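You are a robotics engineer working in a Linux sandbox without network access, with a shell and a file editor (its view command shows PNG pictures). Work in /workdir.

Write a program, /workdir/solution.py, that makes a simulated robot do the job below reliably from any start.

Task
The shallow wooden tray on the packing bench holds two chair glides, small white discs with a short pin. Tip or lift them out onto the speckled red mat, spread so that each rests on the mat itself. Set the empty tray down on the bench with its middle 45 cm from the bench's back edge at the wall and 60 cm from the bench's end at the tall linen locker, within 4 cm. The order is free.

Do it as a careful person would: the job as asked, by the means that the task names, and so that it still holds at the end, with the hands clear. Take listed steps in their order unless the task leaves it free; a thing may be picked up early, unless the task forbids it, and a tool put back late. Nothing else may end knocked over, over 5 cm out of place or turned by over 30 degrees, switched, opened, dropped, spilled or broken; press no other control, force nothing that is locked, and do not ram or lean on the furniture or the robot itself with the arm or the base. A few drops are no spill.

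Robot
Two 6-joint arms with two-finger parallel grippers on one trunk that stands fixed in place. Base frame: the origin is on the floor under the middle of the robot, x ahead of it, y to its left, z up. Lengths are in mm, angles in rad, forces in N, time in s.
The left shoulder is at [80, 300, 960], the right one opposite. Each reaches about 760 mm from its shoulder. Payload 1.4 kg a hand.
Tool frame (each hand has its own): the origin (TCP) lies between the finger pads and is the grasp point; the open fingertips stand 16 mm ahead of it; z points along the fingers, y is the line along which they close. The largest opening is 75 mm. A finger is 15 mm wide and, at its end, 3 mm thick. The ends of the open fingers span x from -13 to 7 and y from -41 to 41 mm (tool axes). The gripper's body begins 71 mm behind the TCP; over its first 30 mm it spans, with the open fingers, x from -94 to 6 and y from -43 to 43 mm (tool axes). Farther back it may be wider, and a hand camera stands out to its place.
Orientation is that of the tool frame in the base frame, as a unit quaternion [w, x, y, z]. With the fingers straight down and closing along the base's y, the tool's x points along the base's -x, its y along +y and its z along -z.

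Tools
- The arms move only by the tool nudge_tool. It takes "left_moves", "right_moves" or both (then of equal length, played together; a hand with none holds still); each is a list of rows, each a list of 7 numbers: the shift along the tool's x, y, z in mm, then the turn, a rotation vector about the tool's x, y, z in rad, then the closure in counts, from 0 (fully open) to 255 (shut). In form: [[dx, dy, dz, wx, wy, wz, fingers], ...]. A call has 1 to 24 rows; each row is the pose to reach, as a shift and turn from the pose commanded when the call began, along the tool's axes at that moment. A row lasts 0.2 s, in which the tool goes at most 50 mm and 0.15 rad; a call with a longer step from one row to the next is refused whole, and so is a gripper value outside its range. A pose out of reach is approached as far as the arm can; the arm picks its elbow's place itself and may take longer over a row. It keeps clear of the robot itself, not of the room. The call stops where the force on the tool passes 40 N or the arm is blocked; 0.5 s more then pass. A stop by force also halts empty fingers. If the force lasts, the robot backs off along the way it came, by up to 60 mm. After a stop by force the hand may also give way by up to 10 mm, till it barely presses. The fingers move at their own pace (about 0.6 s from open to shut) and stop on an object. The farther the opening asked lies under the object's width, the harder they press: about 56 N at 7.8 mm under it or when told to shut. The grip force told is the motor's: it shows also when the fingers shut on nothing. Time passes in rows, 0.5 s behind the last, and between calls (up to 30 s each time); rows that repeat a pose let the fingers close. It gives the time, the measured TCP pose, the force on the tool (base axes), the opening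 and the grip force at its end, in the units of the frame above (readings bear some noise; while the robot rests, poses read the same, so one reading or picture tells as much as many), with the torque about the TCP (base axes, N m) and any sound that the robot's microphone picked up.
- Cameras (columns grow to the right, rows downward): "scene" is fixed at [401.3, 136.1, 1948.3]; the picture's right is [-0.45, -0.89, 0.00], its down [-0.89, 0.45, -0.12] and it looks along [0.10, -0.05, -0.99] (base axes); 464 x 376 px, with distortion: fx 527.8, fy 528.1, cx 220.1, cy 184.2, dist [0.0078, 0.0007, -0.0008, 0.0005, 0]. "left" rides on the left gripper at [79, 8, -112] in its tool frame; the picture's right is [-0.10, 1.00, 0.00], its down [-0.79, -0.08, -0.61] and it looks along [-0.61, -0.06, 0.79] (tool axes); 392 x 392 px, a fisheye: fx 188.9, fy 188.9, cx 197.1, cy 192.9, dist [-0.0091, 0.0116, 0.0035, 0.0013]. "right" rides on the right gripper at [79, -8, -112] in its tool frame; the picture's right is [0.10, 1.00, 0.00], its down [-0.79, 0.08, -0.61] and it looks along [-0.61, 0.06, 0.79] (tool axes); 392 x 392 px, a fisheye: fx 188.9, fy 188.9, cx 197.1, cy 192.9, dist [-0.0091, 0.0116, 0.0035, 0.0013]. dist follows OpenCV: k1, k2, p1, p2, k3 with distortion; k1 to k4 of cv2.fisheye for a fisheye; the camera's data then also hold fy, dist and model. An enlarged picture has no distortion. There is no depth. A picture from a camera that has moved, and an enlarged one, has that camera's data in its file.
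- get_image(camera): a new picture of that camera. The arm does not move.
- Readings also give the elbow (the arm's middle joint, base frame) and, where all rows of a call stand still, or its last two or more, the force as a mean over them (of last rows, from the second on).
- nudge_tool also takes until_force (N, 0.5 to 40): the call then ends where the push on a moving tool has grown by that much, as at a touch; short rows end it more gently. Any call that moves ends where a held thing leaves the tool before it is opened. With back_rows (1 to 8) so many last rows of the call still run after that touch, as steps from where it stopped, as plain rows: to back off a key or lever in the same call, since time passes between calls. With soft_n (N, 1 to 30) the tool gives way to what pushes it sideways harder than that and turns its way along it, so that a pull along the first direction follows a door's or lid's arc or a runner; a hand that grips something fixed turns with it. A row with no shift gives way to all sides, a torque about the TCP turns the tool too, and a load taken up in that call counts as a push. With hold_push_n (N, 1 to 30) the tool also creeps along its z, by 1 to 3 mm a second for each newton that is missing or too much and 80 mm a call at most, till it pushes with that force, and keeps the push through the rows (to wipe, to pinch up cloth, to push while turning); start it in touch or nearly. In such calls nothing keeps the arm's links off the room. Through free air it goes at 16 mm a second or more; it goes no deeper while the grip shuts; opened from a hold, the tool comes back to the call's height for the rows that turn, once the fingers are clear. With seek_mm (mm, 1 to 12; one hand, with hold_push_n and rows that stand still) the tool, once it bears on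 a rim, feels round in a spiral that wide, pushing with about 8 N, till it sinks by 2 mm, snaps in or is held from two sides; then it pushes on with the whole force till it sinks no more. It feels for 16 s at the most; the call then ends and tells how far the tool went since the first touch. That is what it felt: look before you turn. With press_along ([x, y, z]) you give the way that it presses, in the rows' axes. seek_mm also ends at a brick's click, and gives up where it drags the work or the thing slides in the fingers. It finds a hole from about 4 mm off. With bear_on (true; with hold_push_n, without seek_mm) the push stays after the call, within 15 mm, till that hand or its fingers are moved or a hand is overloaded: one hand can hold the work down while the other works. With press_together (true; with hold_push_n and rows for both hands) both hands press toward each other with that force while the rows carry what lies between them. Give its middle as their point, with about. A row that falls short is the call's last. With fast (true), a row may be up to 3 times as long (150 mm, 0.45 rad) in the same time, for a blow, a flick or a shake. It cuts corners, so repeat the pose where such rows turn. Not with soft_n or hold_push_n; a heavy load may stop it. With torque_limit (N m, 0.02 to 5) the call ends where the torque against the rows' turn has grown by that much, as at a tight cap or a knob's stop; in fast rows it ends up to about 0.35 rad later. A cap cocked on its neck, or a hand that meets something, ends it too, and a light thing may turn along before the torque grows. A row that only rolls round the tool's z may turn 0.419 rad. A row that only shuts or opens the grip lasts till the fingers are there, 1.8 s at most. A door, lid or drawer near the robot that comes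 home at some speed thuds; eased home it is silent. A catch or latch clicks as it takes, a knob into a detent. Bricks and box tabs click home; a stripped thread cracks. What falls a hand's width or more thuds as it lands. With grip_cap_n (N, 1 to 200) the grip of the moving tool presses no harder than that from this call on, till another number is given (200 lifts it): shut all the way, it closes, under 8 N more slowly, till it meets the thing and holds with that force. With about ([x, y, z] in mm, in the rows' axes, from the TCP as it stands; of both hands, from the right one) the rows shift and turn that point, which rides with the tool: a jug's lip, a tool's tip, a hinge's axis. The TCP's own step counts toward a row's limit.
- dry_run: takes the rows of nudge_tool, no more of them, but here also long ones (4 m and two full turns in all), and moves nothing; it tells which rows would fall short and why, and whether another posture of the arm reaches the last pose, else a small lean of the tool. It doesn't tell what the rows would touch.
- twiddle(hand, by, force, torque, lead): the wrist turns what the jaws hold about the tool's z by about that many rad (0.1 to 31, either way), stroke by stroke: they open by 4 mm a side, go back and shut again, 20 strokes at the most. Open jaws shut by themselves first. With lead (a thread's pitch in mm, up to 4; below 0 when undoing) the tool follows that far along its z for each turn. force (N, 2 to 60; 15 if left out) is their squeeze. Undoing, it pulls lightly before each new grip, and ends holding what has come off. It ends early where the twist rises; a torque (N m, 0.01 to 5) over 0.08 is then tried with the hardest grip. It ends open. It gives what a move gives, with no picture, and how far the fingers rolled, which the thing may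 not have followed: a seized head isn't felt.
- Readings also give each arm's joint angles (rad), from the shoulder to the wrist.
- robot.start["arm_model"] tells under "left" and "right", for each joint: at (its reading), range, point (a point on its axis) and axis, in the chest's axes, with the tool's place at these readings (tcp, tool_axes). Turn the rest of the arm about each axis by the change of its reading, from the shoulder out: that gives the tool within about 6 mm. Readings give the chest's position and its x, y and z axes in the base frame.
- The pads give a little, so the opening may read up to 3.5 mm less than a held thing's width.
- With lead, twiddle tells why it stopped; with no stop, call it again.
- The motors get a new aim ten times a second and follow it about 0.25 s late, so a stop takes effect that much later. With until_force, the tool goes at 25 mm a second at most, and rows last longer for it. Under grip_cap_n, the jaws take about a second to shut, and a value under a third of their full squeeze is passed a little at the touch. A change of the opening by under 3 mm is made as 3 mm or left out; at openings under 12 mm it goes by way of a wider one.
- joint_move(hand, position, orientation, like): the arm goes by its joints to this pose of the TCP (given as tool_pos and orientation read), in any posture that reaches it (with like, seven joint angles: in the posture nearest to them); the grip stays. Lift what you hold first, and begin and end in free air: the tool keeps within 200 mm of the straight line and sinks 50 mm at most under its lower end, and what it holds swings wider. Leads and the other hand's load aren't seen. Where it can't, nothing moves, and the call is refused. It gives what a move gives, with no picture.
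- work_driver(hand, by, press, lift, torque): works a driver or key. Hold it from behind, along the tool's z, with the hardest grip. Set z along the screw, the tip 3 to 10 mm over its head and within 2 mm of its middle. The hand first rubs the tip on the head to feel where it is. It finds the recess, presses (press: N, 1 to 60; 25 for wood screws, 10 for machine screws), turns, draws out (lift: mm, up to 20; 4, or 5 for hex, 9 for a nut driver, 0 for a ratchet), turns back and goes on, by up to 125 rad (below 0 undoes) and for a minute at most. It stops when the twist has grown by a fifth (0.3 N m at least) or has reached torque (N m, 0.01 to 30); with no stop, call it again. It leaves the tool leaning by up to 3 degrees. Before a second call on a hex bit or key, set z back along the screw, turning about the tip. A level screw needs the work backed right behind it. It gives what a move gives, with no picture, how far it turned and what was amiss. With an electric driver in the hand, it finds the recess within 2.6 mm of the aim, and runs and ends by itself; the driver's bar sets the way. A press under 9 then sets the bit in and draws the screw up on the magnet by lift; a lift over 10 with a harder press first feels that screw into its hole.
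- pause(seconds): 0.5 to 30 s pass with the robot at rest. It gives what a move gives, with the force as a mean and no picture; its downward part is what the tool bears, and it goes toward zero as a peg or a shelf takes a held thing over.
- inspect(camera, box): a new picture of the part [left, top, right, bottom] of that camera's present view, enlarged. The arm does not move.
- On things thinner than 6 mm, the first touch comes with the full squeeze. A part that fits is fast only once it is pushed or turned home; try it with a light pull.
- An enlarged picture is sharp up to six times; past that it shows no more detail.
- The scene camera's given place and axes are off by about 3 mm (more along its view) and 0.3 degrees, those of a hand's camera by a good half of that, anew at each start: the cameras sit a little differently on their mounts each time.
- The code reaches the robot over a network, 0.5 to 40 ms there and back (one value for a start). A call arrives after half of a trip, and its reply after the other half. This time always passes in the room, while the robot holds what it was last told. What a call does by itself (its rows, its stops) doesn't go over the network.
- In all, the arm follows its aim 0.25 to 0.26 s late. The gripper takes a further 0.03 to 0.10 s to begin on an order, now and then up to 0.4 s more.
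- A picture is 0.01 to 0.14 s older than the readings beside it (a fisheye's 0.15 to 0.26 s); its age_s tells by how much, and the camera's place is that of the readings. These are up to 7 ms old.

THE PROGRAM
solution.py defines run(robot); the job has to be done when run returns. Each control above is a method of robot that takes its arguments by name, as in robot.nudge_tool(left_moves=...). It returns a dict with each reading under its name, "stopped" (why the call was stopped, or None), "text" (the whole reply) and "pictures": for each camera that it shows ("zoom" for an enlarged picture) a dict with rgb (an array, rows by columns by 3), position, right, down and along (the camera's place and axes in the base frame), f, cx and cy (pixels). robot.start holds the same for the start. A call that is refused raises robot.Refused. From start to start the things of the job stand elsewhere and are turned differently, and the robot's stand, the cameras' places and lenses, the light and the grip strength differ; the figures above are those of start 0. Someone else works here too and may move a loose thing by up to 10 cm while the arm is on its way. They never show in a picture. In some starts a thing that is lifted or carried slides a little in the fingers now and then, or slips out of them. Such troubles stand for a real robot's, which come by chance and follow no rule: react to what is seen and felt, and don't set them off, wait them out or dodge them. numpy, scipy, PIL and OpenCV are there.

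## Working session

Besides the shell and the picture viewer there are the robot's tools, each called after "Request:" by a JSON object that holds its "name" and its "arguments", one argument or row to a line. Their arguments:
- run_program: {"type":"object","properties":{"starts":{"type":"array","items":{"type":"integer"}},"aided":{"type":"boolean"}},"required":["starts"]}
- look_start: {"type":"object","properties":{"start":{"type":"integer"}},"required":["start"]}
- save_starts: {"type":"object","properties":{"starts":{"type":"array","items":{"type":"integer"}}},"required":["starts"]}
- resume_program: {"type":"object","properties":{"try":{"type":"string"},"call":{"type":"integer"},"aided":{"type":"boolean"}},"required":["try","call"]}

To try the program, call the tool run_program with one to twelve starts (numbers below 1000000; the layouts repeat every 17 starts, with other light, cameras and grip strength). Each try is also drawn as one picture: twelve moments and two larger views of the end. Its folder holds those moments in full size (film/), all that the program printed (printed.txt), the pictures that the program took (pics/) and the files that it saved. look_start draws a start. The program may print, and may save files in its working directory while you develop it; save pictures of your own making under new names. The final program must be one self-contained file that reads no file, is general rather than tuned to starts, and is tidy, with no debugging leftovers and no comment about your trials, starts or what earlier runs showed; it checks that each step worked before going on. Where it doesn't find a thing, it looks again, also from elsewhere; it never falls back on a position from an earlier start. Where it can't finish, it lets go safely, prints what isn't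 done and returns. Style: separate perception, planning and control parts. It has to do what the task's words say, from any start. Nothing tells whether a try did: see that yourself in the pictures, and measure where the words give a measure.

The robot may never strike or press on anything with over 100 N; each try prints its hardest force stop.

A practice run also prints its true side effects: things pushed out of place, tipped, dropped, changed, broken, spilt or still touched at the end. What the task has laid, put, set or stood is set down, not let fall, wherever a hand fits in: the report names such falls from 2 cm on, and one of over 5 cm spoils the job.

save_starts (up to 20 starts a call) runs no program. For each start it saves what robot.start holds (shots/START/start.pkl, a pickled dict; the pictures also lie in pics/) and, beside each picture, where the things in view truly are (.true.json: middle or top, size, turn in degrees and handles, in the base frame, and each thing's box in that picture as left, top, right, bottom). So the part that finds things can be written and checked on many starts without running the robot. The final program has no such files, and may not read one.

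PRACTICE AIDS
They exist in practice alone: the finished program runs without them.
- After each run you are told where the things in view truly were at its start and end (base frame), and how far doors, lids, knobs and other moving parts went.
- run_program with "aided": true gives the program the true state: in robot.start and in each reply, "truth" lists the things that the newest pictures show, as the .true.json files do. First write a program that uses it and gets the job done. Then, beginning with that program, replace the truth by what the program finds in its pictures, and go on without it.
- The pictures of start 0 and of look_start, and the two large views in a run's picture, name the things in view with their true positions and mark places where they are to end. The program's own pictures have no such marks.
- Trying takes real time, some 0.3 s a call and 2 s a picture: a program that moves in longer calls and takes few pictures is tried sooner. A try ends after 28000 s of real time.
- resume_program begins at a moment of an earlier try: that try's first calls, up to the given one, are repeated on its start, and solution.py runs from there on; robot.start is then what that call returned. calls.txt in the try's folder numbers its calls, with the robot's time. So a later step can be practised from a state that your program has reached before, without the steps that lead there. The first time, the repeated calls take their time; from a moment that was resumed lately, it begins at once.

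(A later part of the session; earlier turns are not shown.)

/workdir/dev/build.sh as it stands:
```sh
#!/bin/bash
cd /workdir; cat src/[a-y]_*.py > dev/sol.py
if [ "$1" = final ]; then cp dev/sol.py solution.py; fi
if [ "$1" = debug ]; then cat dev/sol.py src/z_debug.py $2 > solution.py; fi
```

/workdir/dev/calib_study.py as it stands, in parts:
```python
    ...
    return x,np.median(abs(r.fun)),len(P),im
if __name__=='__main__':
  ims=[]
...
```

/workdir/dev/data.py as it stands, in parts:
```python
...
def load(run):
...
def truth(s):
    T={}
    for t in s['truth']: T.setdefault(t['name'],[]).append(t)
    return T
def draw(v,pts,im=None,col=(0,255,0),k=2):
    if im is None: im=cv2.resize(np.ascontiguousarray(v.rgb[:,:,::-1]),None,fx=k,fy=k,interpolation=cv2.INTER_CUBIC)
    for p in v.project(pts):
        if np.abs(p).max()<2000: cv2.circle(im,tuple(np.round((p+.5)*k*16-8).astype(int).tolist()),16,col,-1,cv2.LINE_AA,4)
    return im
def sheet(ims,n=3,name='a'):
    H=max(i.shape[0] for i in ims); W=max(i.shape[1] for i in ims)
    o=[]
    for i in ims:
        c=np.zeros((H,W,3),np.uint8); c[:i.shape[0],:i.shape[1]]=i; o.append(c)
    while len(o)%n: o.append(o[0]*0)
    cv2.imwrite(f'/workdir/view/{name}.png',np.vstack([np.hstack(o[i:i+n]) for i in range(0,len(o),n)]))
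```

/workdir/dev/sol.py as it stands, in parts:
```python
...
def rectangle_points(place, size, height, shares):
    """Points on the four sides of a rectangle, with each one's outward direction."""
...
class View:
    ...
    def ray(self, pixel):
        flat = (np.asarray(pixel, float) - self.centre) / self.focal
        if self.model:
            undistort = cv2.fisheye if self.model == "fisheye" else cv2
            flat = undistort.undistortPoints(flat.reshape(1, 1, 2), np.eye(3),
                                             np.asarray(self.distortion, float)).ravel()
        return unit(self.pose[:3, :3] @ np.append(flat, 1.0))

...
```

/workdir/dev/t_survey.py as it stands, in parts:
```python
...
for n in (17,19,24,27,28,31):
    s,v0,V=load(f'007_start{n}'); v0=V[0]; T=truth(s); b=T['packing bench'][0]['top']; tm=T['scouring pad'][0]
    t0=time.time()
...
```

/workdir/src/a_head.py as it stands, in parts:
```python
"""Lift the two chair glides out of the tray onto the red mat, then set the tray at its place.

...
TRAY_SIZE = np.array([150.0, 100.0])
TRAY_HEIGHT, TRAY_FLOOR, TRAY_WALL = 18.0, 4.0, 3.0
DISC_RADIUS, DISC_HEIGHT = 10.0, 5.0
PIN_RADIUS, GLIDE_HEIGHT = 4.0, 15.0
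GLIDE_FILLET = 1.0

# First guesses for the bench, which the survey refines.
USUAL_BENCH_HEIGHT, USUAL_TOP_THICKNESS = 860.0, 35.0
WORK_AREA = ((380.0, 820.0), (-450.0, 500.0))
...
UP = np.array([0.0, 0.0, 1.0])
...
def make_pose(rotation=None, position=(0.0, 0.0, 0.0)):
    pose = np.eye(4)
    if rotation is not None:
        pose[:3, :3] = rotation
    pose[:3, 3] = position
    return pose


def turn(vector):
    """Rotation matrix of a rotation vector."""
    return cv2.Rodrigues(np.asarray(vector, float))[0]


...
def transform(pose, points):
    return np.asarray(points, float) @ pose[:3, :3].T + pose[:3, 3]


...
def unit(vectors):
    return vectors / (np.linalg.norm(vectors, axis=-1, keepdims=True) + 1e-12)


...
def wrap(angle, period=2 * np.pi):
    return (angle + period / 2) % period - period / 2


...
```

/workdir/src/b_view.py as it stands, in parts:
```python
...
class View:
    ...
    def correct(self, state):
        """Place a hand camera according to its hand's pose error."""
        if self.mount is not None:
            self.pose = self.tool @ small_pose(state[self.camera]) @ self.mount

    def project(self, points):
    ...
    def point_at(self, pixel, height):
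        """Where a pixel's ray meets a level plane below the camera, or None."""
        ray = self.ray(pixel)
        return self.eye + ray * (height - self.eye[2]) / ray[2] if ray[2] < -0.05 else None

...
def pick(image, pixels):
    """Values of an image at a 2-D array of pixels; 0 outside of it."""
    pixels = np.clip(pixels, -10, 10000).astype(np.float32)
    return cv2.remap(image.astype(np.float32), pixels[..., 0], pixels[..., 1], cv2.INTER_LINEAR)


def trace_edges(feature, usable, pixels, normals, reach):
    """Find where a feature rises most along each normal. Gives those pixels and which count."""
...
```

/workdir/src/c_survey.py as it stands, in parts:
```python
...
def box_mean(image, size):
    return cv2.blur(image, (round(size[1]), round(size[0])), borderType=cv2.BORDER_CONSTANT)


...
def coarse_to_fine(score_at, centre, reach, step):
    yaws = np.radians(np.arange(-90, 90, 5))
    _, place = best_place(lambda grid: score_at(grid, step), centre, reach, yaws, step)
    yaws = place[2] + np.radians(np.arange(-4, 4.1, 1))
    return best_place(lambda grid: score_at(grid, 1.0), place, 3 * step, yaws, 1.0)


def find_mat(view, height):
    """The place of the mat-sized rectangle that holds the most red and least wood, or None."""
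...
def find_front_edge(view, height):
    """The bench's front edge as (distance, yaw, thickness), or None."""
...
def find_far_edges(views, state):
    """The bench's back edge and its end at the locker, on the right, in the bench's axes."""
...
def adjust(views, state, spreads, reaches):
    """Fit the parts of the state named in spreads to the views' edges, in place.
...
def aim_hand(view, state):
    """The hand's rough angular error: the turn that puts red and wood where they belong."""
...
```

```bash
cd /workdir && cut -c1-170 runs/005_start10/printed.txt | head -50; python3 - <<'E'
import pickle
L=pickle.load(open('runs/005_start10/log.pkl','rb'))
for i,(n,k,r) in enumerate(L[:14]):
    print(i,n,{a:(b if 'moves' not in a else [len(b),[round(x,2) for x in b[-1]]]) for a,b in k.items()},list(r.get('pictures',{})))
print(L[5][2]['text'])
print(L[0][2]['arm_model']['left'])
E
```

```text
go left [400. 300. 980.] err [-0.1  0.3 -6.4] [ 0.2  0.9 -0.1] F [-0.6, -0.3, -1.3] w 17.8 
go left [ 520.  150. 1080.] err [1.  4.  9.3] [-1.  -1.9  0.7] F [-2.6, 2.0, -1.9] w 74.9 
go left [650. 117. 941.] err [-7.5 -0.6 -0.8] [ 0.5  0.8 -0.2] F [-1.0, 0.8, -0.3] w 17.6 
go left [650. 117. 913.] err [-1.8 -1.  -4.9] [ 0.6  0.5 -0.1] F [4.0, -2.1, 1.7] w 17.6 
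cmd [0. 2. 0.] read [0.1 1.9 0.1] [ 0.1 -0.   0.1] [-2.6, 0.0, 0.6] 17.6
cmd [0. 4. 0.] read [-0.1  3.8 -0.4] [ 0.1 -0.   0.1] [-3.8, 1.4, -0.8] 17.6
cmd [-0.  6.  0.] read [ 0.1  5.8 -0.2] [ 0.2 -0.   0.2] [-5.2, 0.8, -2.4] 17.6
cmd [0. 8. 0.] read [-0.   8.3 -0.2] [ 0.2 -0.   0.2] [-3.1, 0.4, -1.2] 17.6
cmd [ 0. 10.  0.] read [ 0.2  8.9 -0.1] [ 0.1 -0.   0.1] [-6.0, 0.8, -1.7] 17.6
cmd [0. 8. 0.] read [0.2 8.5 0.1] [ 0.  -0.2  0.1] [1.0, 0.0, 0.6] 17.6
cmd [0. 6. 0.] read [ 0.3  7.6 -0.1] [ 0.1 -0.   0. ] [-3.7, 1.7, -0.6] 17.6
cmd [0. 4. 0.] read [ 0.3  6.5 -0.6] [-0.1  0.  -0. ] [3.7, -1.2, 1.5] 17.6
cmd [0. 2. 0.] read [ 0.1  5.3 -0.7] [-0.1 -0.  -0.2] [1.9, 0.8, 0.3] 17.6
cmd [ 0. -0.  0.] read [ 0.2  4.7 -0.8] [-0.2  0.  -0.1] [0.9, 0.4, 0.6] 17.6
cmd [ 0. -2.  0.] read [ 0.4  2.1 -0.5] [-0.2 -0.  -0.1] [8.6, -2.9, 0.6] 17.6
cmd [ 0. -4.  0.] read [ 0.3 -1.1 -0.7] [-0.4  0.1 -0.3] [0.6, 0.1, -0.1] 17.6
cmd [ 0. -6.  0.] read [ 0.3 -2.7 -0.8] [-0.4  0.  -0.3] [2.2, -0.7, 0.3] 17.6
cmd [ 0. -4.  0.] read [ 0.4 -2.3 -1.7] [-0.4  0.1 -0.3] [2.5, -0.8, 1.0] 17.6
cmd [ 0. -2.  0.] read [-0.3 -1.4 -3.5] [-0.3  0.2 -0.1] [4.5, -1.3, 0.7] 17.6
cmd [ 0. -0.  0.] read [-0.5  0.4 -4.7] [-0.3  0.3 -0.1] [8.6, -2.3, 1.1] 17.6
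cmd [ 2. -0.  0.] read [2.1 0.3 1.7] [-0.5 -0.4 -0.1] [-6.7, 1.2, -1.4] 17.6
cmd [ 4. -0.  0.] read [4.8 0.3 6.7] [-0.7 -0.9 -0.1] [-9.3, 2.4, -1.5] 17.6
cmd [ 6. -0.  0.] read [6.3 0.8 4.9] [-0.7 -0.8 -0.1] [-8.8, 1.2, -1.6] 17.6
cmd [ 8. -0.  0.] read [8.8 0.9 5.2] [-0.7 -0.8 -0.1] [-8.4, 1.5, -0.8] 17.6
cmd [10. -0.  0.] read [11.2  1.   5.3] [-0.7 -0.8 -0.1] [-8.8, 2.4, -2.4] 17.6
cmd [ 8. -0.  0.] read [10.2  0.9  2.8] [-0.5 -0.4 -0.1] [3.8, -1.3, 0.6] 17.6
cmd [ 6. -0.  0.] read [  4.8   0.7 -11.4] [-0.   1.2 -0.1] [6.7, -3.8, -0.1] 17.6
cmd [ 4. -0.  0.] read [  3.6   0.4 -10.5] [-0.   1.1 -0.1] [7.7, -3.0, -0.1] 17.6
cmd [ 2. -0.  0.] read [  2.4   0.6 -11.1] [-0.   1.1 -0.1] [8.8, -2.4, 1.2] 17.6
cmd [-0. -0.  0.] read [  0.1   0.3 -10.8] [-0.   1.1 -0.1] [7.6, -3.3, 0.4] 17.6
cmd [-2. -0.  0.] read [ -2.7   0.5 -11. ] [-0.   1.1 -0.1] [8.2, -2.3, 0.1] 17.6
cmd [-4. -0.  0.] read [-4.5  0.3 -9.6] [-0.   1.1 -0.1] [9.1, -2.3, 0.2] 17.6
cmd [-6. -0.  0.] read [ -6.9   0.5 -10.3] [-0.   1.2 -0.1] [8.3, -2.4, 1.1] 17.6
cmd [-4. -0.  0.] read [-5.8  0.3 -8.1] [-0.2  0.8 -0.1] [-2.3, 0.2, -2.1] 17.6
cmd [-2. -0.  0.] read [-2.3  0.4 -0.3] [-0.5 -0.1 -0.1] [-5.1, 1.3, -1.4] 17.6
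cmd [-0. -0.  0.] read [-0.3  0.5  4.9] [-0.6 -0.5 -0.1] [-7.3, 1.5, -1.2] 17.6
cmd [-0. -0.  2.] read [1.2 0.4 8.4] [-0.7 -0.8 -0.1] [-8.4, 1.5, -1.7] 17.6
cmd [-0. -0.  4.] read [1.6 0.4 8.5] [-0.7 -0.8 -0.1] [-8.2, 2.4, -2.2] 17.6
cmd [-0. -0.  6.] read [1.8 0.5 9.6] [-0.6 -0.7 -0.1] [-8.4, 3.2, -0.5] 17.6
cmd [-0. -0.  8.] read [ 1.1  0.3 10.7] [-0.5 -0.4 -0.1] [-14.9, 4.1, -2.8] 17.6
cmd [-0. -0. 10.] read [ 1.9  0.5 14.5] [-0.7 -0.8 -0.1] [-8.5, 2.3, -1.3] 17.6
cmd [-0. -0.  8.] read [ 2.1  0.4 14.1] [-0.6 -0.7 -0.1] [0.6, -0.2, 1.5] 17.6
cmd [-0. -0.  6.] read [ 1.5  0.3 13.5] [-0.6 -0.7 -0.1] [-4.1, 1.2, -0.1] 17.6
cmd [-0. -0.  4.] read [ 1.9  0.3 12.1] [-0.6 -0.7 -0.1] [1.6, -0.8, 1.7] 17.6
cmd [-0. -0.  2.] read [-0.3  0.6  2.8] [-0.3  0.2 -0. ] [2.1, -0.9, 1.3] 17.6
cmd [-0. -0.  0.] read [-0.2  0.6  2.7] [-0.4  0.  -0. ] [-1.6, -0.1, 0.8] 17.6
cmd [-0. -0. -2.] read [1.2 0.7 2. ] [-0.5 -0.3 -0.1] [-1.8, 0.5, -0.4] 17.6
cmd [-0. -0. -4.] read [ 1.2  0.8 -1.2] [-0.5 -0.2 -0.1] [1.3, -1.1, 1.4] 17.6
cmd [-0. -0. -6.] read [ 1.2  0.8 -2.8] [-0.5 -0.2 -0.1] [2.5, -0.9, 1.8] 17.6
cmd [-0. -0. -4.] read [ 1.1  0.8 -2.8] [-0.5 -0.2 -0.1] [2.3, -2.3, 1.2] 17.6
0 start {} ['scene', 'right', 'left']
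1 nudge_tool {'left_moves': [5, [-2.66, 0.89, -94.38, 0.0, -0.19, -0.01, 195]]} []
2 nudge_tool {'left_moves': [9, [-137.91, -149.66, -83.17, 0.11, -0.34, 0.28, 0]]} []
3 get_image {'camera': 'left'} ['left']
4 nudge_tool {'left_moves': [8, [-34.91, 2.22, 196.92, 0.0, -0.17, 0.01, 195]]} []
5 get_image {'camera': 'left'} ['left']
6 nudge_tool {'left_moves': [2, [12.61, 2.69, 25.1, 0.0, -0.02, -0.01, 195]]} []
7 get_image {'camera': 'left'} ['left']
8 inspect {'camera': 'left', 'box': [150, 110, 240, 200]} ['zoom']
9 nudge_tool {'left_moves': [2, [0.01, 2.0, 0.01, 0, 0, 0, 195]]} []
10 nudge_tool {'left_moves': [2, [0.01, 2.0, 0.01, 0, 0, 0, 195]]} []
11 nudge_tool {'left_moves': [2, [0.01, 2.0, 0.01, 0, 0, 0, 195]]} []
12 nudge_tool {'left_moves': [2, [0.01, 2.0, 0.01, 0, 0, 0, 195]]} []
13 inspect {'camera': 'left', 'box': [150, 110, 240, 200]} ['zoom']
taken
{'at': [0.00541, 0.46496, 0.0, 1.62682, 1.04458, 1.57865, -0.00524], 'range': [[-2.58309, 3.01942], [-1.53589, 2.05949], [0.0, 0.0], [0.03491, 3.05433], [-1.53589, 1.53589], [0.03491, 3.10669], [-2.05949, 2.05949]], 'point': [[60.0, 300.0, -40.9], [80.0, 299.9, 0.0], [80.0, 299.9, 0.0], [198.4, 299.2, 236.0], [440.7, 297.9, 166.1], [480.6, 297.7, 92.3], [441.3, 298.2, 56.8]], 'axis': [[0.0, 0.0, -1.0], [0.0054, 1.0, 0.0], [0.0, 0.0, 0.0], [0.0054, 1.0, 0.0], [0.0054, 1.0, 0.0], [1.0, -0.0054, 0.0053], [-0.0054, -0.0078, 1.0]], 'slides': [False, False, False, False, False, False, False], 'tcp': [398.0, 299.7, -74.4], 'tool_axes': [[-0.9999, 0.0107, -0.0053], [0.0106, 0.9999, 0.0078], [0.0054, 0.0078, -1.0]]}
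```

```bash
cd /workdir/dev && python3 - <<'E'
from data import *
ims=[]
s,v0,V=load('005_start10')
Z=[v for v in V if v.model is None]
print(len(V),len(Z),Z[0].rgb.shape,Z[0].focal)
Z=[Z[0],Z[-1]]
for n in (19,24,27,28):
    Z.append(load(f'007_start{n}')[2][7])
for v in Z: ims.append(v.rgb[:,:,::-1])
for v in Z: ims.append(np.dstack([np.clip(v.warmth*800+40,0,255)]*3).astype(np.uint8))
sheet([cv2.resize(i,(300,300)) for i in ims],6)
E
```

```text
16 13 (392, 392, 3) [751.8 751.8]
```

View /workdir/view/a.png

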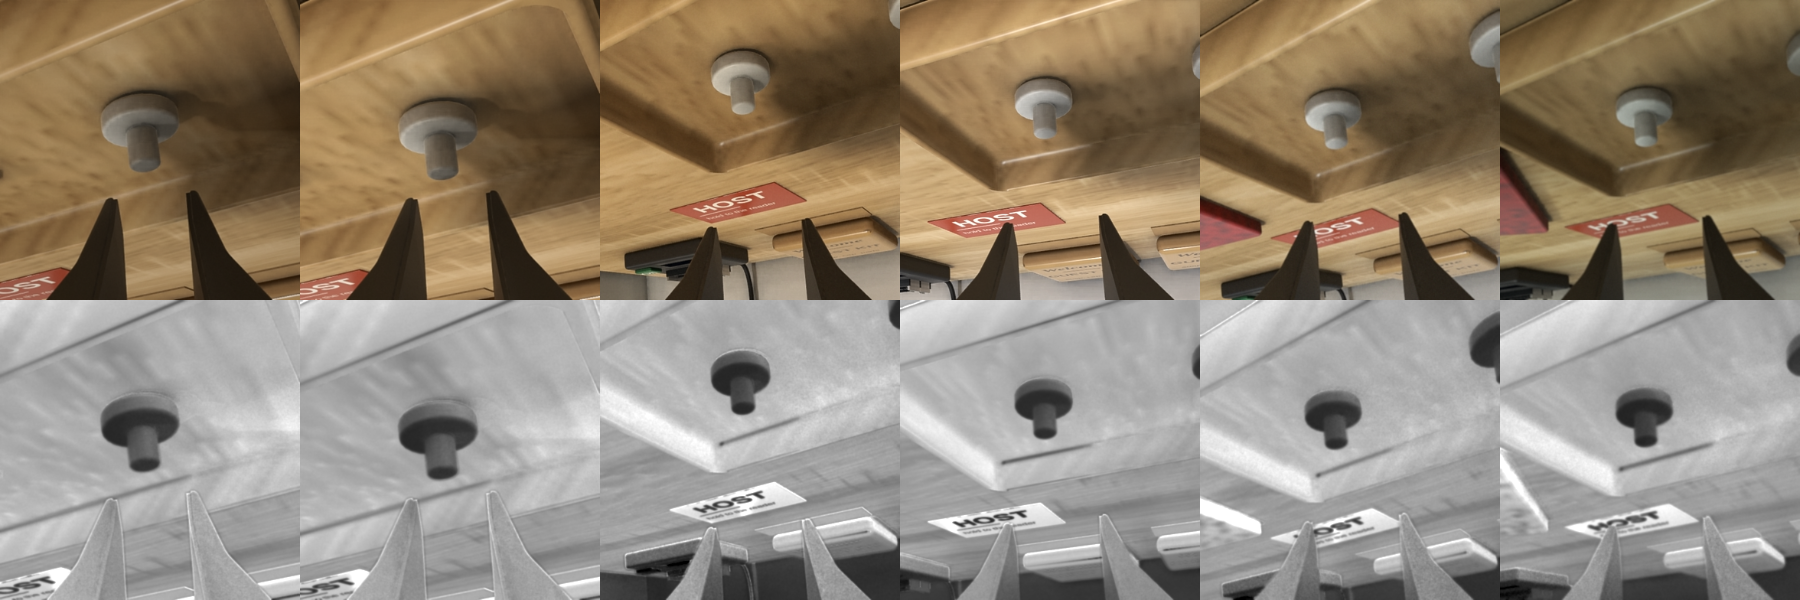

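```bash
cd /workdir && cat > src/d_things.py <<'E'

# ---------------------------------------------------------------------------------------------
# Perception: tray, glides and free room
# ---------------------------------------------------------------------------------------------

def circle(count):
    angles = np.arange(count) * 2 * np.pi / count
    return np.column_stack([np.cos(angles), np.sin(angles)])


def rings(*profile):
    """Points on level circles, each given as (radius, height)."""
    return np.vstack([np.column_stack([radius * circle(48), np.full(48, height)])
                      for radius, height in profile])


GLIDE_PARTS = (
    rings((DISC_RADIUS - GLIDE_FILLET, 0), (DISC_RADIUS, GLIDE_FILLET),
          (DISC_RADIUS, DISC_HEIGHT - GLIDE_FILLET), (DISC_RADIUS - GLIDE_FILLET, DISC_HEIGHT)),
    rings((PIN_RADIUS, DISC_HEIGHT), (PIN_RADIUS, GLIDE_HEIGHT - GLIDE_FILLET),
          (PIN_RADIUS - GLIDE_FILLET, GLIDE_HEIGHT)))


def find_tray(view, height, around, reach):
    """The tray's place, or None. It is wood on wood, so its edges show only as shading."""
    centre = np.array([around[0], around[1], height])
    wood = ndimage.binary_erosion(view.wood)
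    edges = ((TRAY_HEIGHT, 0.0, 0), (TRAY_HEIGHT, TRAY_WALL, 0), (0.0, 0.0, 1),
             (TRAY_FLOOR, TRAY_WALL, -1))

    def score_at(grid, step):
        shade = cv2.GaussianBlur(np.log(view.light + 10), (0, 0), 0.4 * step * view.scale(centre))
        axes = unit(np.array([grid[1, 0] - grid[0, 0], grid[0, 1] - grid[0, 0]]))
        sides = np.zeros((2, 2) + grid.shape[:2])
        for level, margin, facing in edges:
            pixels = view.project(grid + (height + level) * UP)
            values, usable = pick(shade, pixels), pick(wood, pixels) > 0.9
            for axis in (0, 1):
                window = np.ones(2)
                window[1 - axis] = 0.8 * TRAY_SIZE[1 - axis] / step
                slope = np.gradient(values, step, axis=axis) * usable
                strength = np.minimum(np.abs(box_mean(slope, window)), 0.06)
                for side, sign in enumerate((-1, 1)):
                    distance = TRAY_SIZE[axis] / 2 - margin
                    toward_eye = sign * (view.eye - grid) @ axes[axis] > distance
                    shown = 1 if facing == 0 else toward_eye == (facing > 0)
                    sides[axis, side] += shown * np.roll(
                        strength, -sign * round(distance / step), axis)
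        return np.sqrt(np.sqrt(sides.prod(axis=(0, 1))))

    score, place = coarse_to_fine(score_at, centre, reach, 2.5)
    return score, place


def find_glides(view, height):
    """Middles of the glide-sized pale spots that lie on wood or on the mat, clearest first."""
    ground = view.wood | view.red
    depth = cv2.distanceTransform((view.lit & ~ground).astype(np.uint8), cv2.DIST_L2, 5)
    depth = cv2.GaussianBlur(depth, (0, 0), 1.0)
    peaks = np.argwhere((depth == ndimage.maximum_filter(depth, 5)) & (depth > 1.2))
    spots = []
    for row, column in peaks:
        pixel = np.array([column, row], float)
        point = view.point_at(pixel, height + GLIDE_MIDDLE)
        if point is None or not all(low < value < high
                                    for value, (low, high) in zip(point, WORK_AREA)):
            continue
        radius = DISC_RADIUS * view.scale(point)
        around = (pixel + 1.7 * radius * circle(24))[None]
        framed = pick(ground, around).mean()
        pale = view.light[row, column] > 0.8 * np.median(pick(view.light, around))
        if 0.35 < depth[row, column] / radius < 1.2 and framed > 0.65 and pale:
            spots.append((framed + depth[row, column] / radius, point, pixel, radius))
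    glides = []
    for spot in sorted(spots, key=lambda spot: -spot[0]):
        if all(np.linalg.norm(spot[2] - other[2]) > 1.4 * other[3] for other in glides):
            glides.append(spot)
    return [spot[1] for spot in glides]


def glide_outline(view, point):
    """Pixels on the outline of the colourless spot near a point, or None."""
    pixel, radius = view.project(point), DISC_RADIUS * view.scale(point)
    colour = np.maximum(view.warmth, view.redness)
    rows, columns = np.indices(colour.shape)
    distance = np.hypot(columns - pixel[0], rows - pixel[1]) / radius
    bright = view.light > 0.45 * np.median(view.light[distance < 2.5])
    grey = colour < 0.68 * np.percentile(colour[distance < 2.5], 65)
    size = round(0.3 * radius) | 1
    spots = cv2.morphologyEx((grey & bright).astype(np.uint8), cv2.MORPH_OPEN,
                             cv2.getStructuringElement(cv2.MORPH_ELLIPSE, (size, size)))
    labels, _ = ndimage.label(spots)
    near = labels[(distance < 1.2) & (labels > 0)]
    if near.size == 0:
        return None
    spot = (labels == np.bincount(near).argmax()) & (distance < 2.5)
    contours, _ = cv2.findContours(spot.astype(np.uint8), cv2.RETR_EXTERNAL, cv2.CHAIN_APPROX_NONE)
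    pixels = max(contours, key=len)[:, 0].astype(float)
    normals = unit((np.roll(pixels, -4, axis=0) - np.roll(pixels, 4, axis=0))[:, ::-1] * (-1, 1))
    pixels, found = trace_edges(colour, bright, pixels[::2], normals[::2], 3.0)
    return pixels[found] if found.sum() > 30 else None


def fit_glide(view, point):
    """The pose of the glide near a point, from its outline and size in a close view, or None."""
    pixels = glide_outline(view, point)
    if pixels is None:
        return None
    normals, scale = circle(72).T, view.scale(point)
    middle = view.eye + view.ray(pixels.mean(axis=0)) * np.linalg.norm(point - view.eye)

    def pose_at(values):
        pose = make_pose(turn([values[3], values[4], 0.0]), values[:3])
        return pose @ make_pose(position=-DISC_HEIGHT * UP)

    def gaps(values):
        outside = [(pixels @ normals - (view.project(transform(pose_at(values), part)) @ normals)
                    .max(axis=0)).max(axis=1) for part in GLIDE_PARTS]
        return np.min(outside, axis=0) / scale

    for tilts in ([np.zeros(2)], TIPPED_OVER * circle(8)):
        fits = [least_squares(lambda values: np.append(gaps(values), 5 * (values[3:] - tilt)),
                              np.append(middle, tilt), loss="cauchy", f_scale=0.3,
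                              x_scale=[1, 1, 1, 0.05, 0.05], max_nfev=25) for tilt in tilts]
        best = min(fits, key=lambda fit: fit.cost)
        if (np.abs(gaps(best.x)) < 0.5).mean() > 0.7:
            return pose_at(best.x)
    return None
E
python3 - <<'E'
s=open('/workdir/src/a_head.py').read()
s=s.replace("GLIDE_FILLET = 1.0\n","GLIDE_FILLET = 1.0\nGLIDE_MIDDLE = 10.0                    # above the bench, roughly, wherever a glide lies\nTIPPED_OVER = 2.1                      # tilt of a glide that lies on its disc's edge and its pin\n")
open('/workdir/src/a_head.py','w').write(s)
E
cat > dev/t_things.py <<'E'
from data import *
HS=[.05]*3+[8]*3
def survey(V):
    v0=V[0]
    st={'height':np.array([860.]),'front':find_front_edge(v0,860),'mat':find_mat(v0,860)}
    adjust([v0],st,{'front':[20,.05,1],'mat':[10,10,.1]},(4,2))
    for v in V[3:5]:
        st[v.camera]=aim_hand(v,st); adjust([v],st,{v.camera:HS},(8,4,2)); v.correct(st)
    st.update(find_far_edges(V[3:5],st))
    adjust([v0,V[3],V[4]],st,{'front':[10,.03,4],'mat':[5,5,.05],'back':[30],'end':[30],'left':HS,'right':HS},(5,3,2))
    return st
if __name__=='__main__':
  ims=[]
  for n in (17,19,24,27,28,31):
    s,v0,V=load(f'007_start{n}'); T=truth(s); tt=T['capsule dish'][0]; G=[np.array(g['centre']) for g in T['chair glide']]
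    st=survey(V); print(n,'mat off',st['mat'][:2]-T['scouring pad'][0]['centre'][:2])
    for i in (0,1,3,4,5,6,8):
        v=V[i]
        if i>4:
            old=st['left'].copy(); c=adjust([v],st,{'left':[.02]*3+[5]*3},(6,3,2)); ex=(c,np.degrees(st['left'][:3]-old[:3]),st['left'][3:]-old[3:])
        else: ex=''
        v.correct(st); t0=time.time()
        sc,p=find_tray(v,860,(600,100),200 if i!=1 else 100); t1=time.time()-t0
        g=find_glides(v,860)
        print('  ',i,v.camera,'tray %.3f'%sc,p[:2]-tt['centre'][:2],np.degrees(wrap(p[2]-np.pi/2,np.pi)).round(1),'%.1fs'%t1,'gl',[min((x[:2]-y[:2] for y in G),key=np.linalg.norm) for x in g].__repr__().replace('array',''),*ex)
        if i==6:
            z=V[7]; z.correct(st); gg=min(G,key=lambda p:p[1]); gs=min(g,key=lambda p:np.linalg.norm(p-gg)); t0=time.time()
            P=fit_glide(z,gs); print('     fit',None if P is None else (P[:3,3]-gg+[0,0,7],P[:3,2].round(3)*57),round(time.time()-t0,2))
            im=draw(z,np.vstack([transform(P,q) for q in GLIDE_PARTS]))
            for q in glide_outline(z,gs): cv2.circle(im,tuple(np.round(q*2+.5).astype(int).tolist()),1,(0,0,255),-1)
            c=(z.project(gs)*2).astype(int); ims.append(cv2.resize(im[max(0,c[1]-120):c[1]+120,c[0]-120:c[0]+120],(400,400)))
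  sheet(ims,3)
E
dev/build.sh; cd dev; python3 t_things.py
```

```text
17 mat off [4.8 3.9]
   0 scene tray 0.096 [11.  9.] 0.0 0.7s gl [([3.3, 3.4]), ([3.8, 4.2]), ([  42.9, -326.4])]
   1 scene tray 0.179 [9.3 6.5] 3.0 0.4s gl [([2.4, 2.5]), ([2.3, 2.6])]
   3 right tray 0.062 [2.  8.5] 1.0 0.8s gl [([2.4, 5.8]), ([3.7, 9.8]), ([  81. , -246.9]), ([  82.3, -329.3]), ([  51.7, -325.5])]
   4 left tray 0.087 [ 3. 13.] -1.0 0.8s gl [([ 5.9, 15. ]), ([ 3.9, 13.5]), ([  77.5, -242.6]), ([  85.7, -314. ]), ([  49.1, -268.6])]
   5 left tray 0.121 [ 6.  18.5] 0.0 0.8s gl [([ 4.9, 16.9]), ([ 3.8, 15.7]), ([  98.4, -323.7]), ([  56.4, -294.5])] [90] [ 0.4  0.3 -0.1] [2.2 4.7 7. ]
   6 left tray 0.132 [ 9.5 12.5] 0.0 0.7s gl [([ 4.5, 12.4]), ([ 3.5, 11.8]), ([ 103.8, -333.2])] [82] [-0.3 -0.1  0.3] [-0.9 -5.6  2.5]
     fit (array([ 3.1, 13.5,  4.2]), array([-1.8,  0.6, 56.9])) 0.03
   8 left tray 0.121 [ 8. 14.] 0.0 0.8s gl [([ 4.5, 13.6]), ([ 3.2, 12.8]), ([ 101.5, -334.1])] [60] [ 0.7  0.4 -0.5] [-1.4  1.2  1. ]
19 mat off [0.1 7.9]
   0 scene tray 0.111 [7.5 5.5] 0.0 0.8s gl [([0.2, 7.2]), ([-0.3,  7.3])]
   1 scene tray 0.166 [6.4 6. ] 1.0 0.4s gl [([-0.1,  4.2]), ([-0.2,  4.2])]
   3 right tray 0.059 [-4.  8.] 1.0 0.8s gl [([-2.8,  8.5]), ([-1.3, 11.5]), ([  76.7, -244.4]), ([  76.4, -326.7]), ([  46.5, -323.3])]
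   4 left tray 0.094 [-3.5 17. ] -1.0 0.8s gl [([ 0.6, 17.3]), ([-1.4, 16.2]), ([  47.7, -268. ]), ([  46.5, -288. ])]
   5 left tray 0.121 [ 0.5 13. ] 0.0 0.8s gl [([-0.2, 14.4]), ([-1.1, 14.2])] [102] [-0.6 -0.   0.3] [ 0.3 -6.6  6.9]
   6 left tray 0.133 [-1. 14.] 0.0 0.8s gl [([-3.9, 15. ]), ([-2.4, 14.1]), ([ 100.8, -334.7])] [77] [-0.4 -0.  -0.2] [ 1.  -1.  -0.8]
     fit (array([-2.1, 14.9,  3. ]), array([-0.7,  0.4, 57. ])) 0.02
   8 left tray 0.127 [-2. 18.] 0.0 0.7s gl [([-1.8, 17.1]), ([-2.8, 16.4]), ([  99.4, -330.7]), ([  56.7, -304.5])] [44] [0.4 0.1 0. ] [-2.5  3.1  0.1]
24 mat off [0.6 2.2]
   0 scene tray 0.157 [10.5  5.5] 0.0 0.8s gl [([1.7, 1.4]), ([1.3, 1.8]), ([  36.5, -328.5]), ([  76.3, -336. ]), ([  75.8, -249. ]), ([  59.4, -334.6])]
   1 scene tray 0.180 [11.6  6. ] -4.0 0.4s gl [([1.8, 2.7]), ([1.8, 2.7])]
   3 right tray 0.057 [-3.5  6. ] 2.0 0.7s gl [([-1.7,  4. ]), ([-0. ,  6.2]), ([  76.3, -243.7]), ([  76.4, -329.9])]
   4 left tray 0.094 [0.  7.5] 0.0 0.7s gl [([0.1, 7.1]), ([ 0.5, 10. ]), ([  44.4, -292.6])]
   5 left tray 0.114 [ 0.5 15. ] 0.0 0.7s gl [([-1.1, 15.6]), ([-1.5, 15.1])] [69] [0.5 0.4 0. ] [2.  7.3 3.6]
   6 left tray 0.139 [ 0.5 20. ] 0.0 0.8s gl [([-1.4, 19.6]), ([-1.8, 18.9])] [64] [-0.  -0.2 -0.1] [0.8 3.8 2.3]
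     fit (array([-2.3, 20. ,  3.5]), array([-0.9,  0.2, 57. ])) 0.01
   8 left tray 0.131 [-1.5 21. ] 0.0 0.8s gl [([-1.6, 20.5]), ([-2.1, 18.5]), ([  95.9, -332.1])] [54] [ 0.1 -0.2 -0.1] [-3.8  3.   1.2]
27 mat off [ 0.2 -3.1]
   0 scene tray 0.087 [-5.  -3.5] 0.0 0.8s gl [([-3.6, -3.1]), ([-3.2, -3.7])]
   1 scene tray 0.153 [-2. -5.] 0.0 0.4s gl [([-2.8, -4.6]), ([-3. , -4.4])]
   3 right tray 0.067 [-5. -1.] 2.0 0.7s gl [([-4.1, -2.2]), ([-1.8,  1.1]), ([  79.3, -339.4]), ([  75.9, -257.2]), ([  47.5, -334.4])]
   4 left tray 0.076 [-5.   6.5] -1.0 0.7s gl [([-2.9,  7.5]), ([-2.4,  7.2]), ([  69.2, -250.6]), ([  83.3, -308.1]), ([119.2, -81.7])]
   5 left tray 0.113 [0.4 9.6] 1.0 0.8s gl [([0.2, 8.8]), ([-0.9,  8.7]), ([  52.9, -301.6])] [79] [-0.4 -0.   0.1] [ 0.9  1.2 10.6]
   6 left tray 0.122 [2.5 3. ] -1.0 0.7s gl [([0.6, 4.9]), ([-0.3,  4.5])] [60] [ 0.5 -0.1  0.5] [-2.7 -4.3  3.5]
     fit (array([2. , 5. , 1.8]), array([-0.8,  0. , 57. ])) 0.01
   8 left tray 0.104 [-1.  11.9] -1.0 0.7s gl [([-1.6, 13.1]), ([-3.5, 11.1]), ([117.2, -82.1]), ([  93. , -338.1]), ([  50.6, -311.1])] [62] [-0.2  0.5  0.4] [ 1.1  8.4 -6.2]
28 mat off [3.1 1.3]
   0 scene tray 0.126 [4.  1.5] -1.0 0.7s gl [([3.8, 0.2]), ([2.6, 1.4]), ([  36.6, -327.1]), ([  36.9, -262.4]), ([ 139.5, -104.3])]
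   1 scene tray 0.180 [14.2  5. ] -3.0 0.3s gl [([4.7, 1.9]), ([4.5, 1.8])]
   3 right tray 0.045 [-1.5  3. ] 1.0 0.7s gl [([1.9, 4.9]), ([1.4, 3.8]), ([  80.4, -338.5]), ([  79.2, -251.7]), ([  49. , -334.4])]
   4 left tray 0.071 [-2.   9.5] -1.0 0.7s gl [([0.7, 8.4]), ([-0.1,  7.6]), ([  73.7, -253.5]), ([  81.5, -309.8]), ([  44.7, -286.7])]
   5 left tray 0.110 [1.5 8. ] 0.0 0.7s gl [([0.5, 9.5]), ([1.8, 8. ]), ([  94.6, -327.7]), ([  54.8, -295.9])] [97] [-0.6  0.3 -0.3] [-0.5  0.5  6.9]
   6 left tray 0.128 [-0.5  9.4] 1.0 0.7s gl [([-2.1,  9.3]), ([-2.6, 10.6]), ([121.3, -88.8]), ([ 102.7, -327.3])] [71] [ 0.1 -0.6  0.2] [1.1 0.1 5.8]
     fit (array([ 0.1, 10.3,  1.8]), array([-1.9,  0.7, 56.9])) 0.01
   8 left tray 0.093 [-1.  17.4] -1.0 0.8s gl [([-2.1, 17.1]), ([-1.8, 14.4]), ([119.7, -56.4])] [77] [0.5 1.1 0.1] [-0.5  8.8 -6.4]
31 mat off [7.4 4.1]
   0 scene tray 0.108 [13.5 -1. ] 0.0 0.7s gl [([5.9, 0.7]), ([ 4.3, -0.7]), ([  85.7, -238.3])]
   1 scene tray 0.126 [ 13.3 -15.5] 3.0 0.3s gl [([ 5.5, -1.7]), ([ 6. , -2.5])]
   3 right tray 0.046 [  5. -16.] 2.0 0.7s gl [([4.7, 3.5]), ([5. , 1.7]), ([  83.5, -334.2])]
   4 left tray 0.103 [5.5 8.5] 0.0 0.7s gl [([3.6, 7.3]), ([4.3, 8.2]), ([  52.9, -338.7])]
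   5 left tray 0.102 [ 8.  17.5] -1.0 0.7s gl [([ 7.6, 16.6]), ([ 7.3, 14.8]), ([  65.6, -369. ])] [84] [-0.1  0.6  0.4] [-1.   3.7 -1.8]
   6 left tray 0.120 [11.5 19.5] 0.0 0.7s gl [([ 9.4, 19.1]), ([ 7.5, 21.5]), ([164.6,  44.6]), ([162.1,  -8.3]), ([163.4,  12.2]), ([165.7, -23.7]), ([163.6,  19.3])] [68] [ 0.3  0.  -0.2] [0.2 5.7 2.5]
     fit (array([ 3.2, 21.6,  6.2]), array([-0.2,  0.5, 57. ])) 0.01
   8 left tray 0.124 [ 5.  22.1] 1.0 0.7s gl [([ 1.4, 21.8]), ([ 4. , 20.7])] [51] [ 0.3  0.4 -1. ] [-0.5  2.8  5.1]
```

View /workdir/view/a.png

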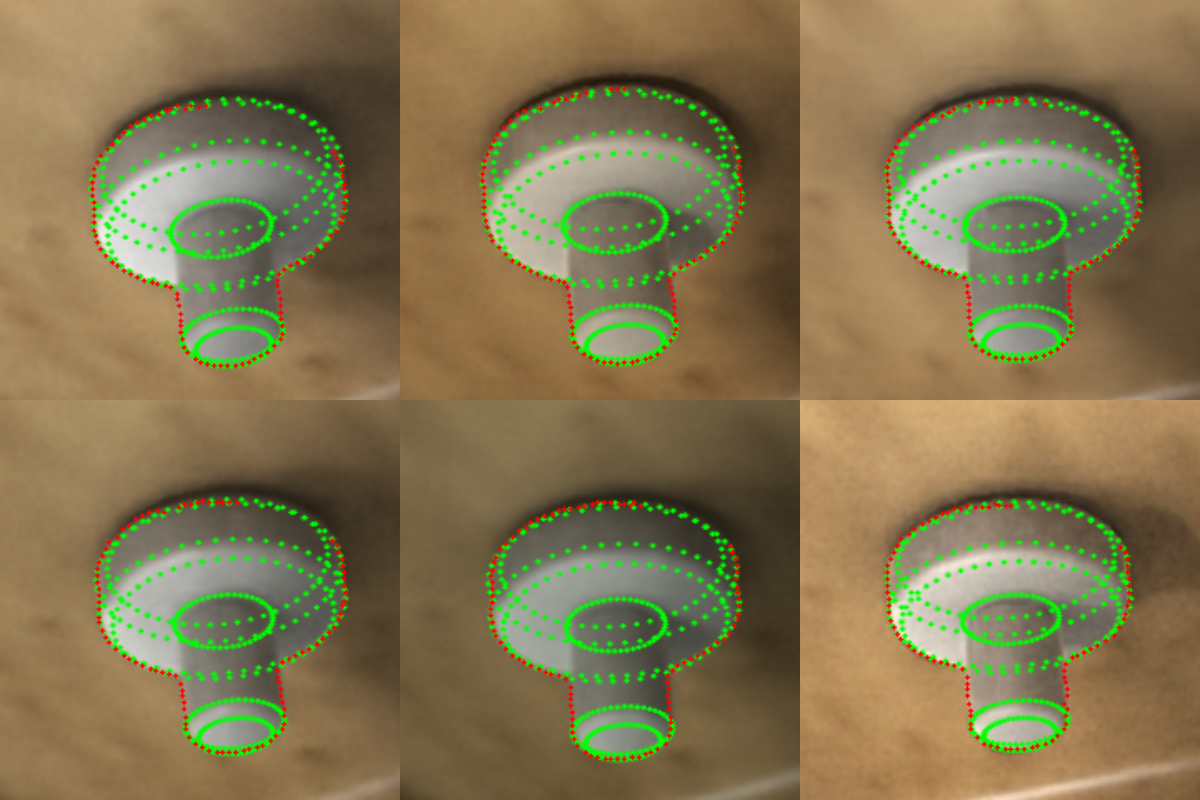

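```bash
cd /workdir/dev && cat > /tmp/o.py <<'E'
from t_things import *
ims=[]
for n in (17,24,31):
    s,v0,V=load(f'007_start{n}'); T=truth(s); tt=T['capsule dish'][0]; G=np.array([g['centre'] for g in T['chair glide']])
    st=survey(V)
    for i in (1,5):
        v=V[i]
        if i>4: adjust([v],st,{'left':[.02]*3+[5]*3},(6,3,2))
        v.correct(st); g=np.array(find_glides(v,860)[:2]); off=(g.mean(0)-G.mean(0))[:2]
        p=np.r_[tt['centre'][:2]+off,np.pi/2]; sh=np.linspace(-1,1,9)
        k=2 if i==1 else 4
        im=draw(v,rectangle_points(p,TRAY_SIZE,878,sh)[0],k=k); draw(v,rectangle_points(p,TRAY_SIZE-6,878,sh)[0],im,k=k)
        draw(v,rectangle_points(p,TRAY_SIZE,860,sh)[0],im,(0,0,255),k=k); draw(v,rectangle_points(p,TRAY_SIZE-6,864,sh)[0],im,(255,0,0),k=k)
        c=(v.project([*p[:2],870])*k).astype(int); y0=max(0,c[1]-230); ims.append(im[y0:y0+460,max(0,c[0]-370):c[0]+370])
sheet(ims,2)
E
PYTHONPATH=. python3 /tmp/o.py
```

```text
Traceback (most recent call last):
  File "/tmp/o.py", line 1, in <module>
    from t_things import *
  File "/workdir/dev/t_things.py", line 1, in <module>
    from data import *
  File "/workdir/dev/data.py", line 2, in <module>
    from sol import *
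  File "/workdir/dev/sol.py", line 7, in <module>
    import cv2
ModuleNotFoundError: No module named 'cv2'
```

View /workdir/view/a.png

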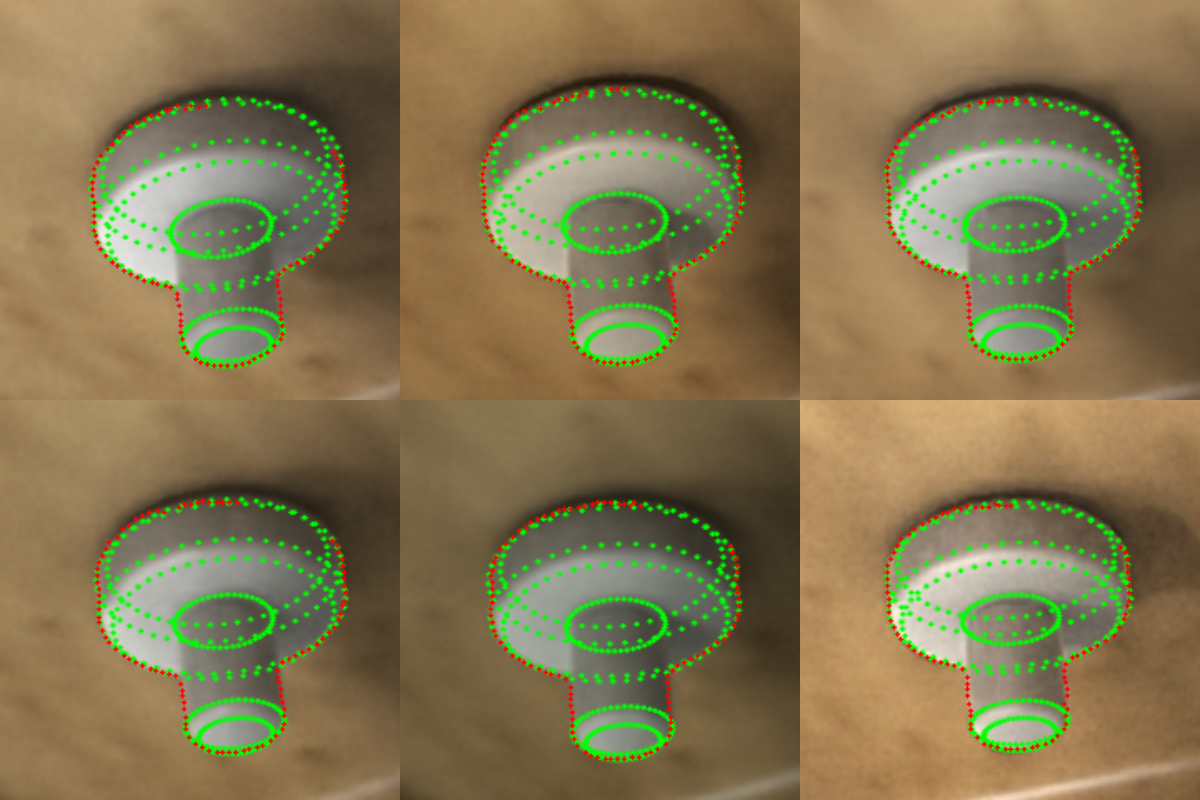

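```bash
cd /workdir/dev && python3 - < /tmp/o.py && echo ok
```

```text
ok
```

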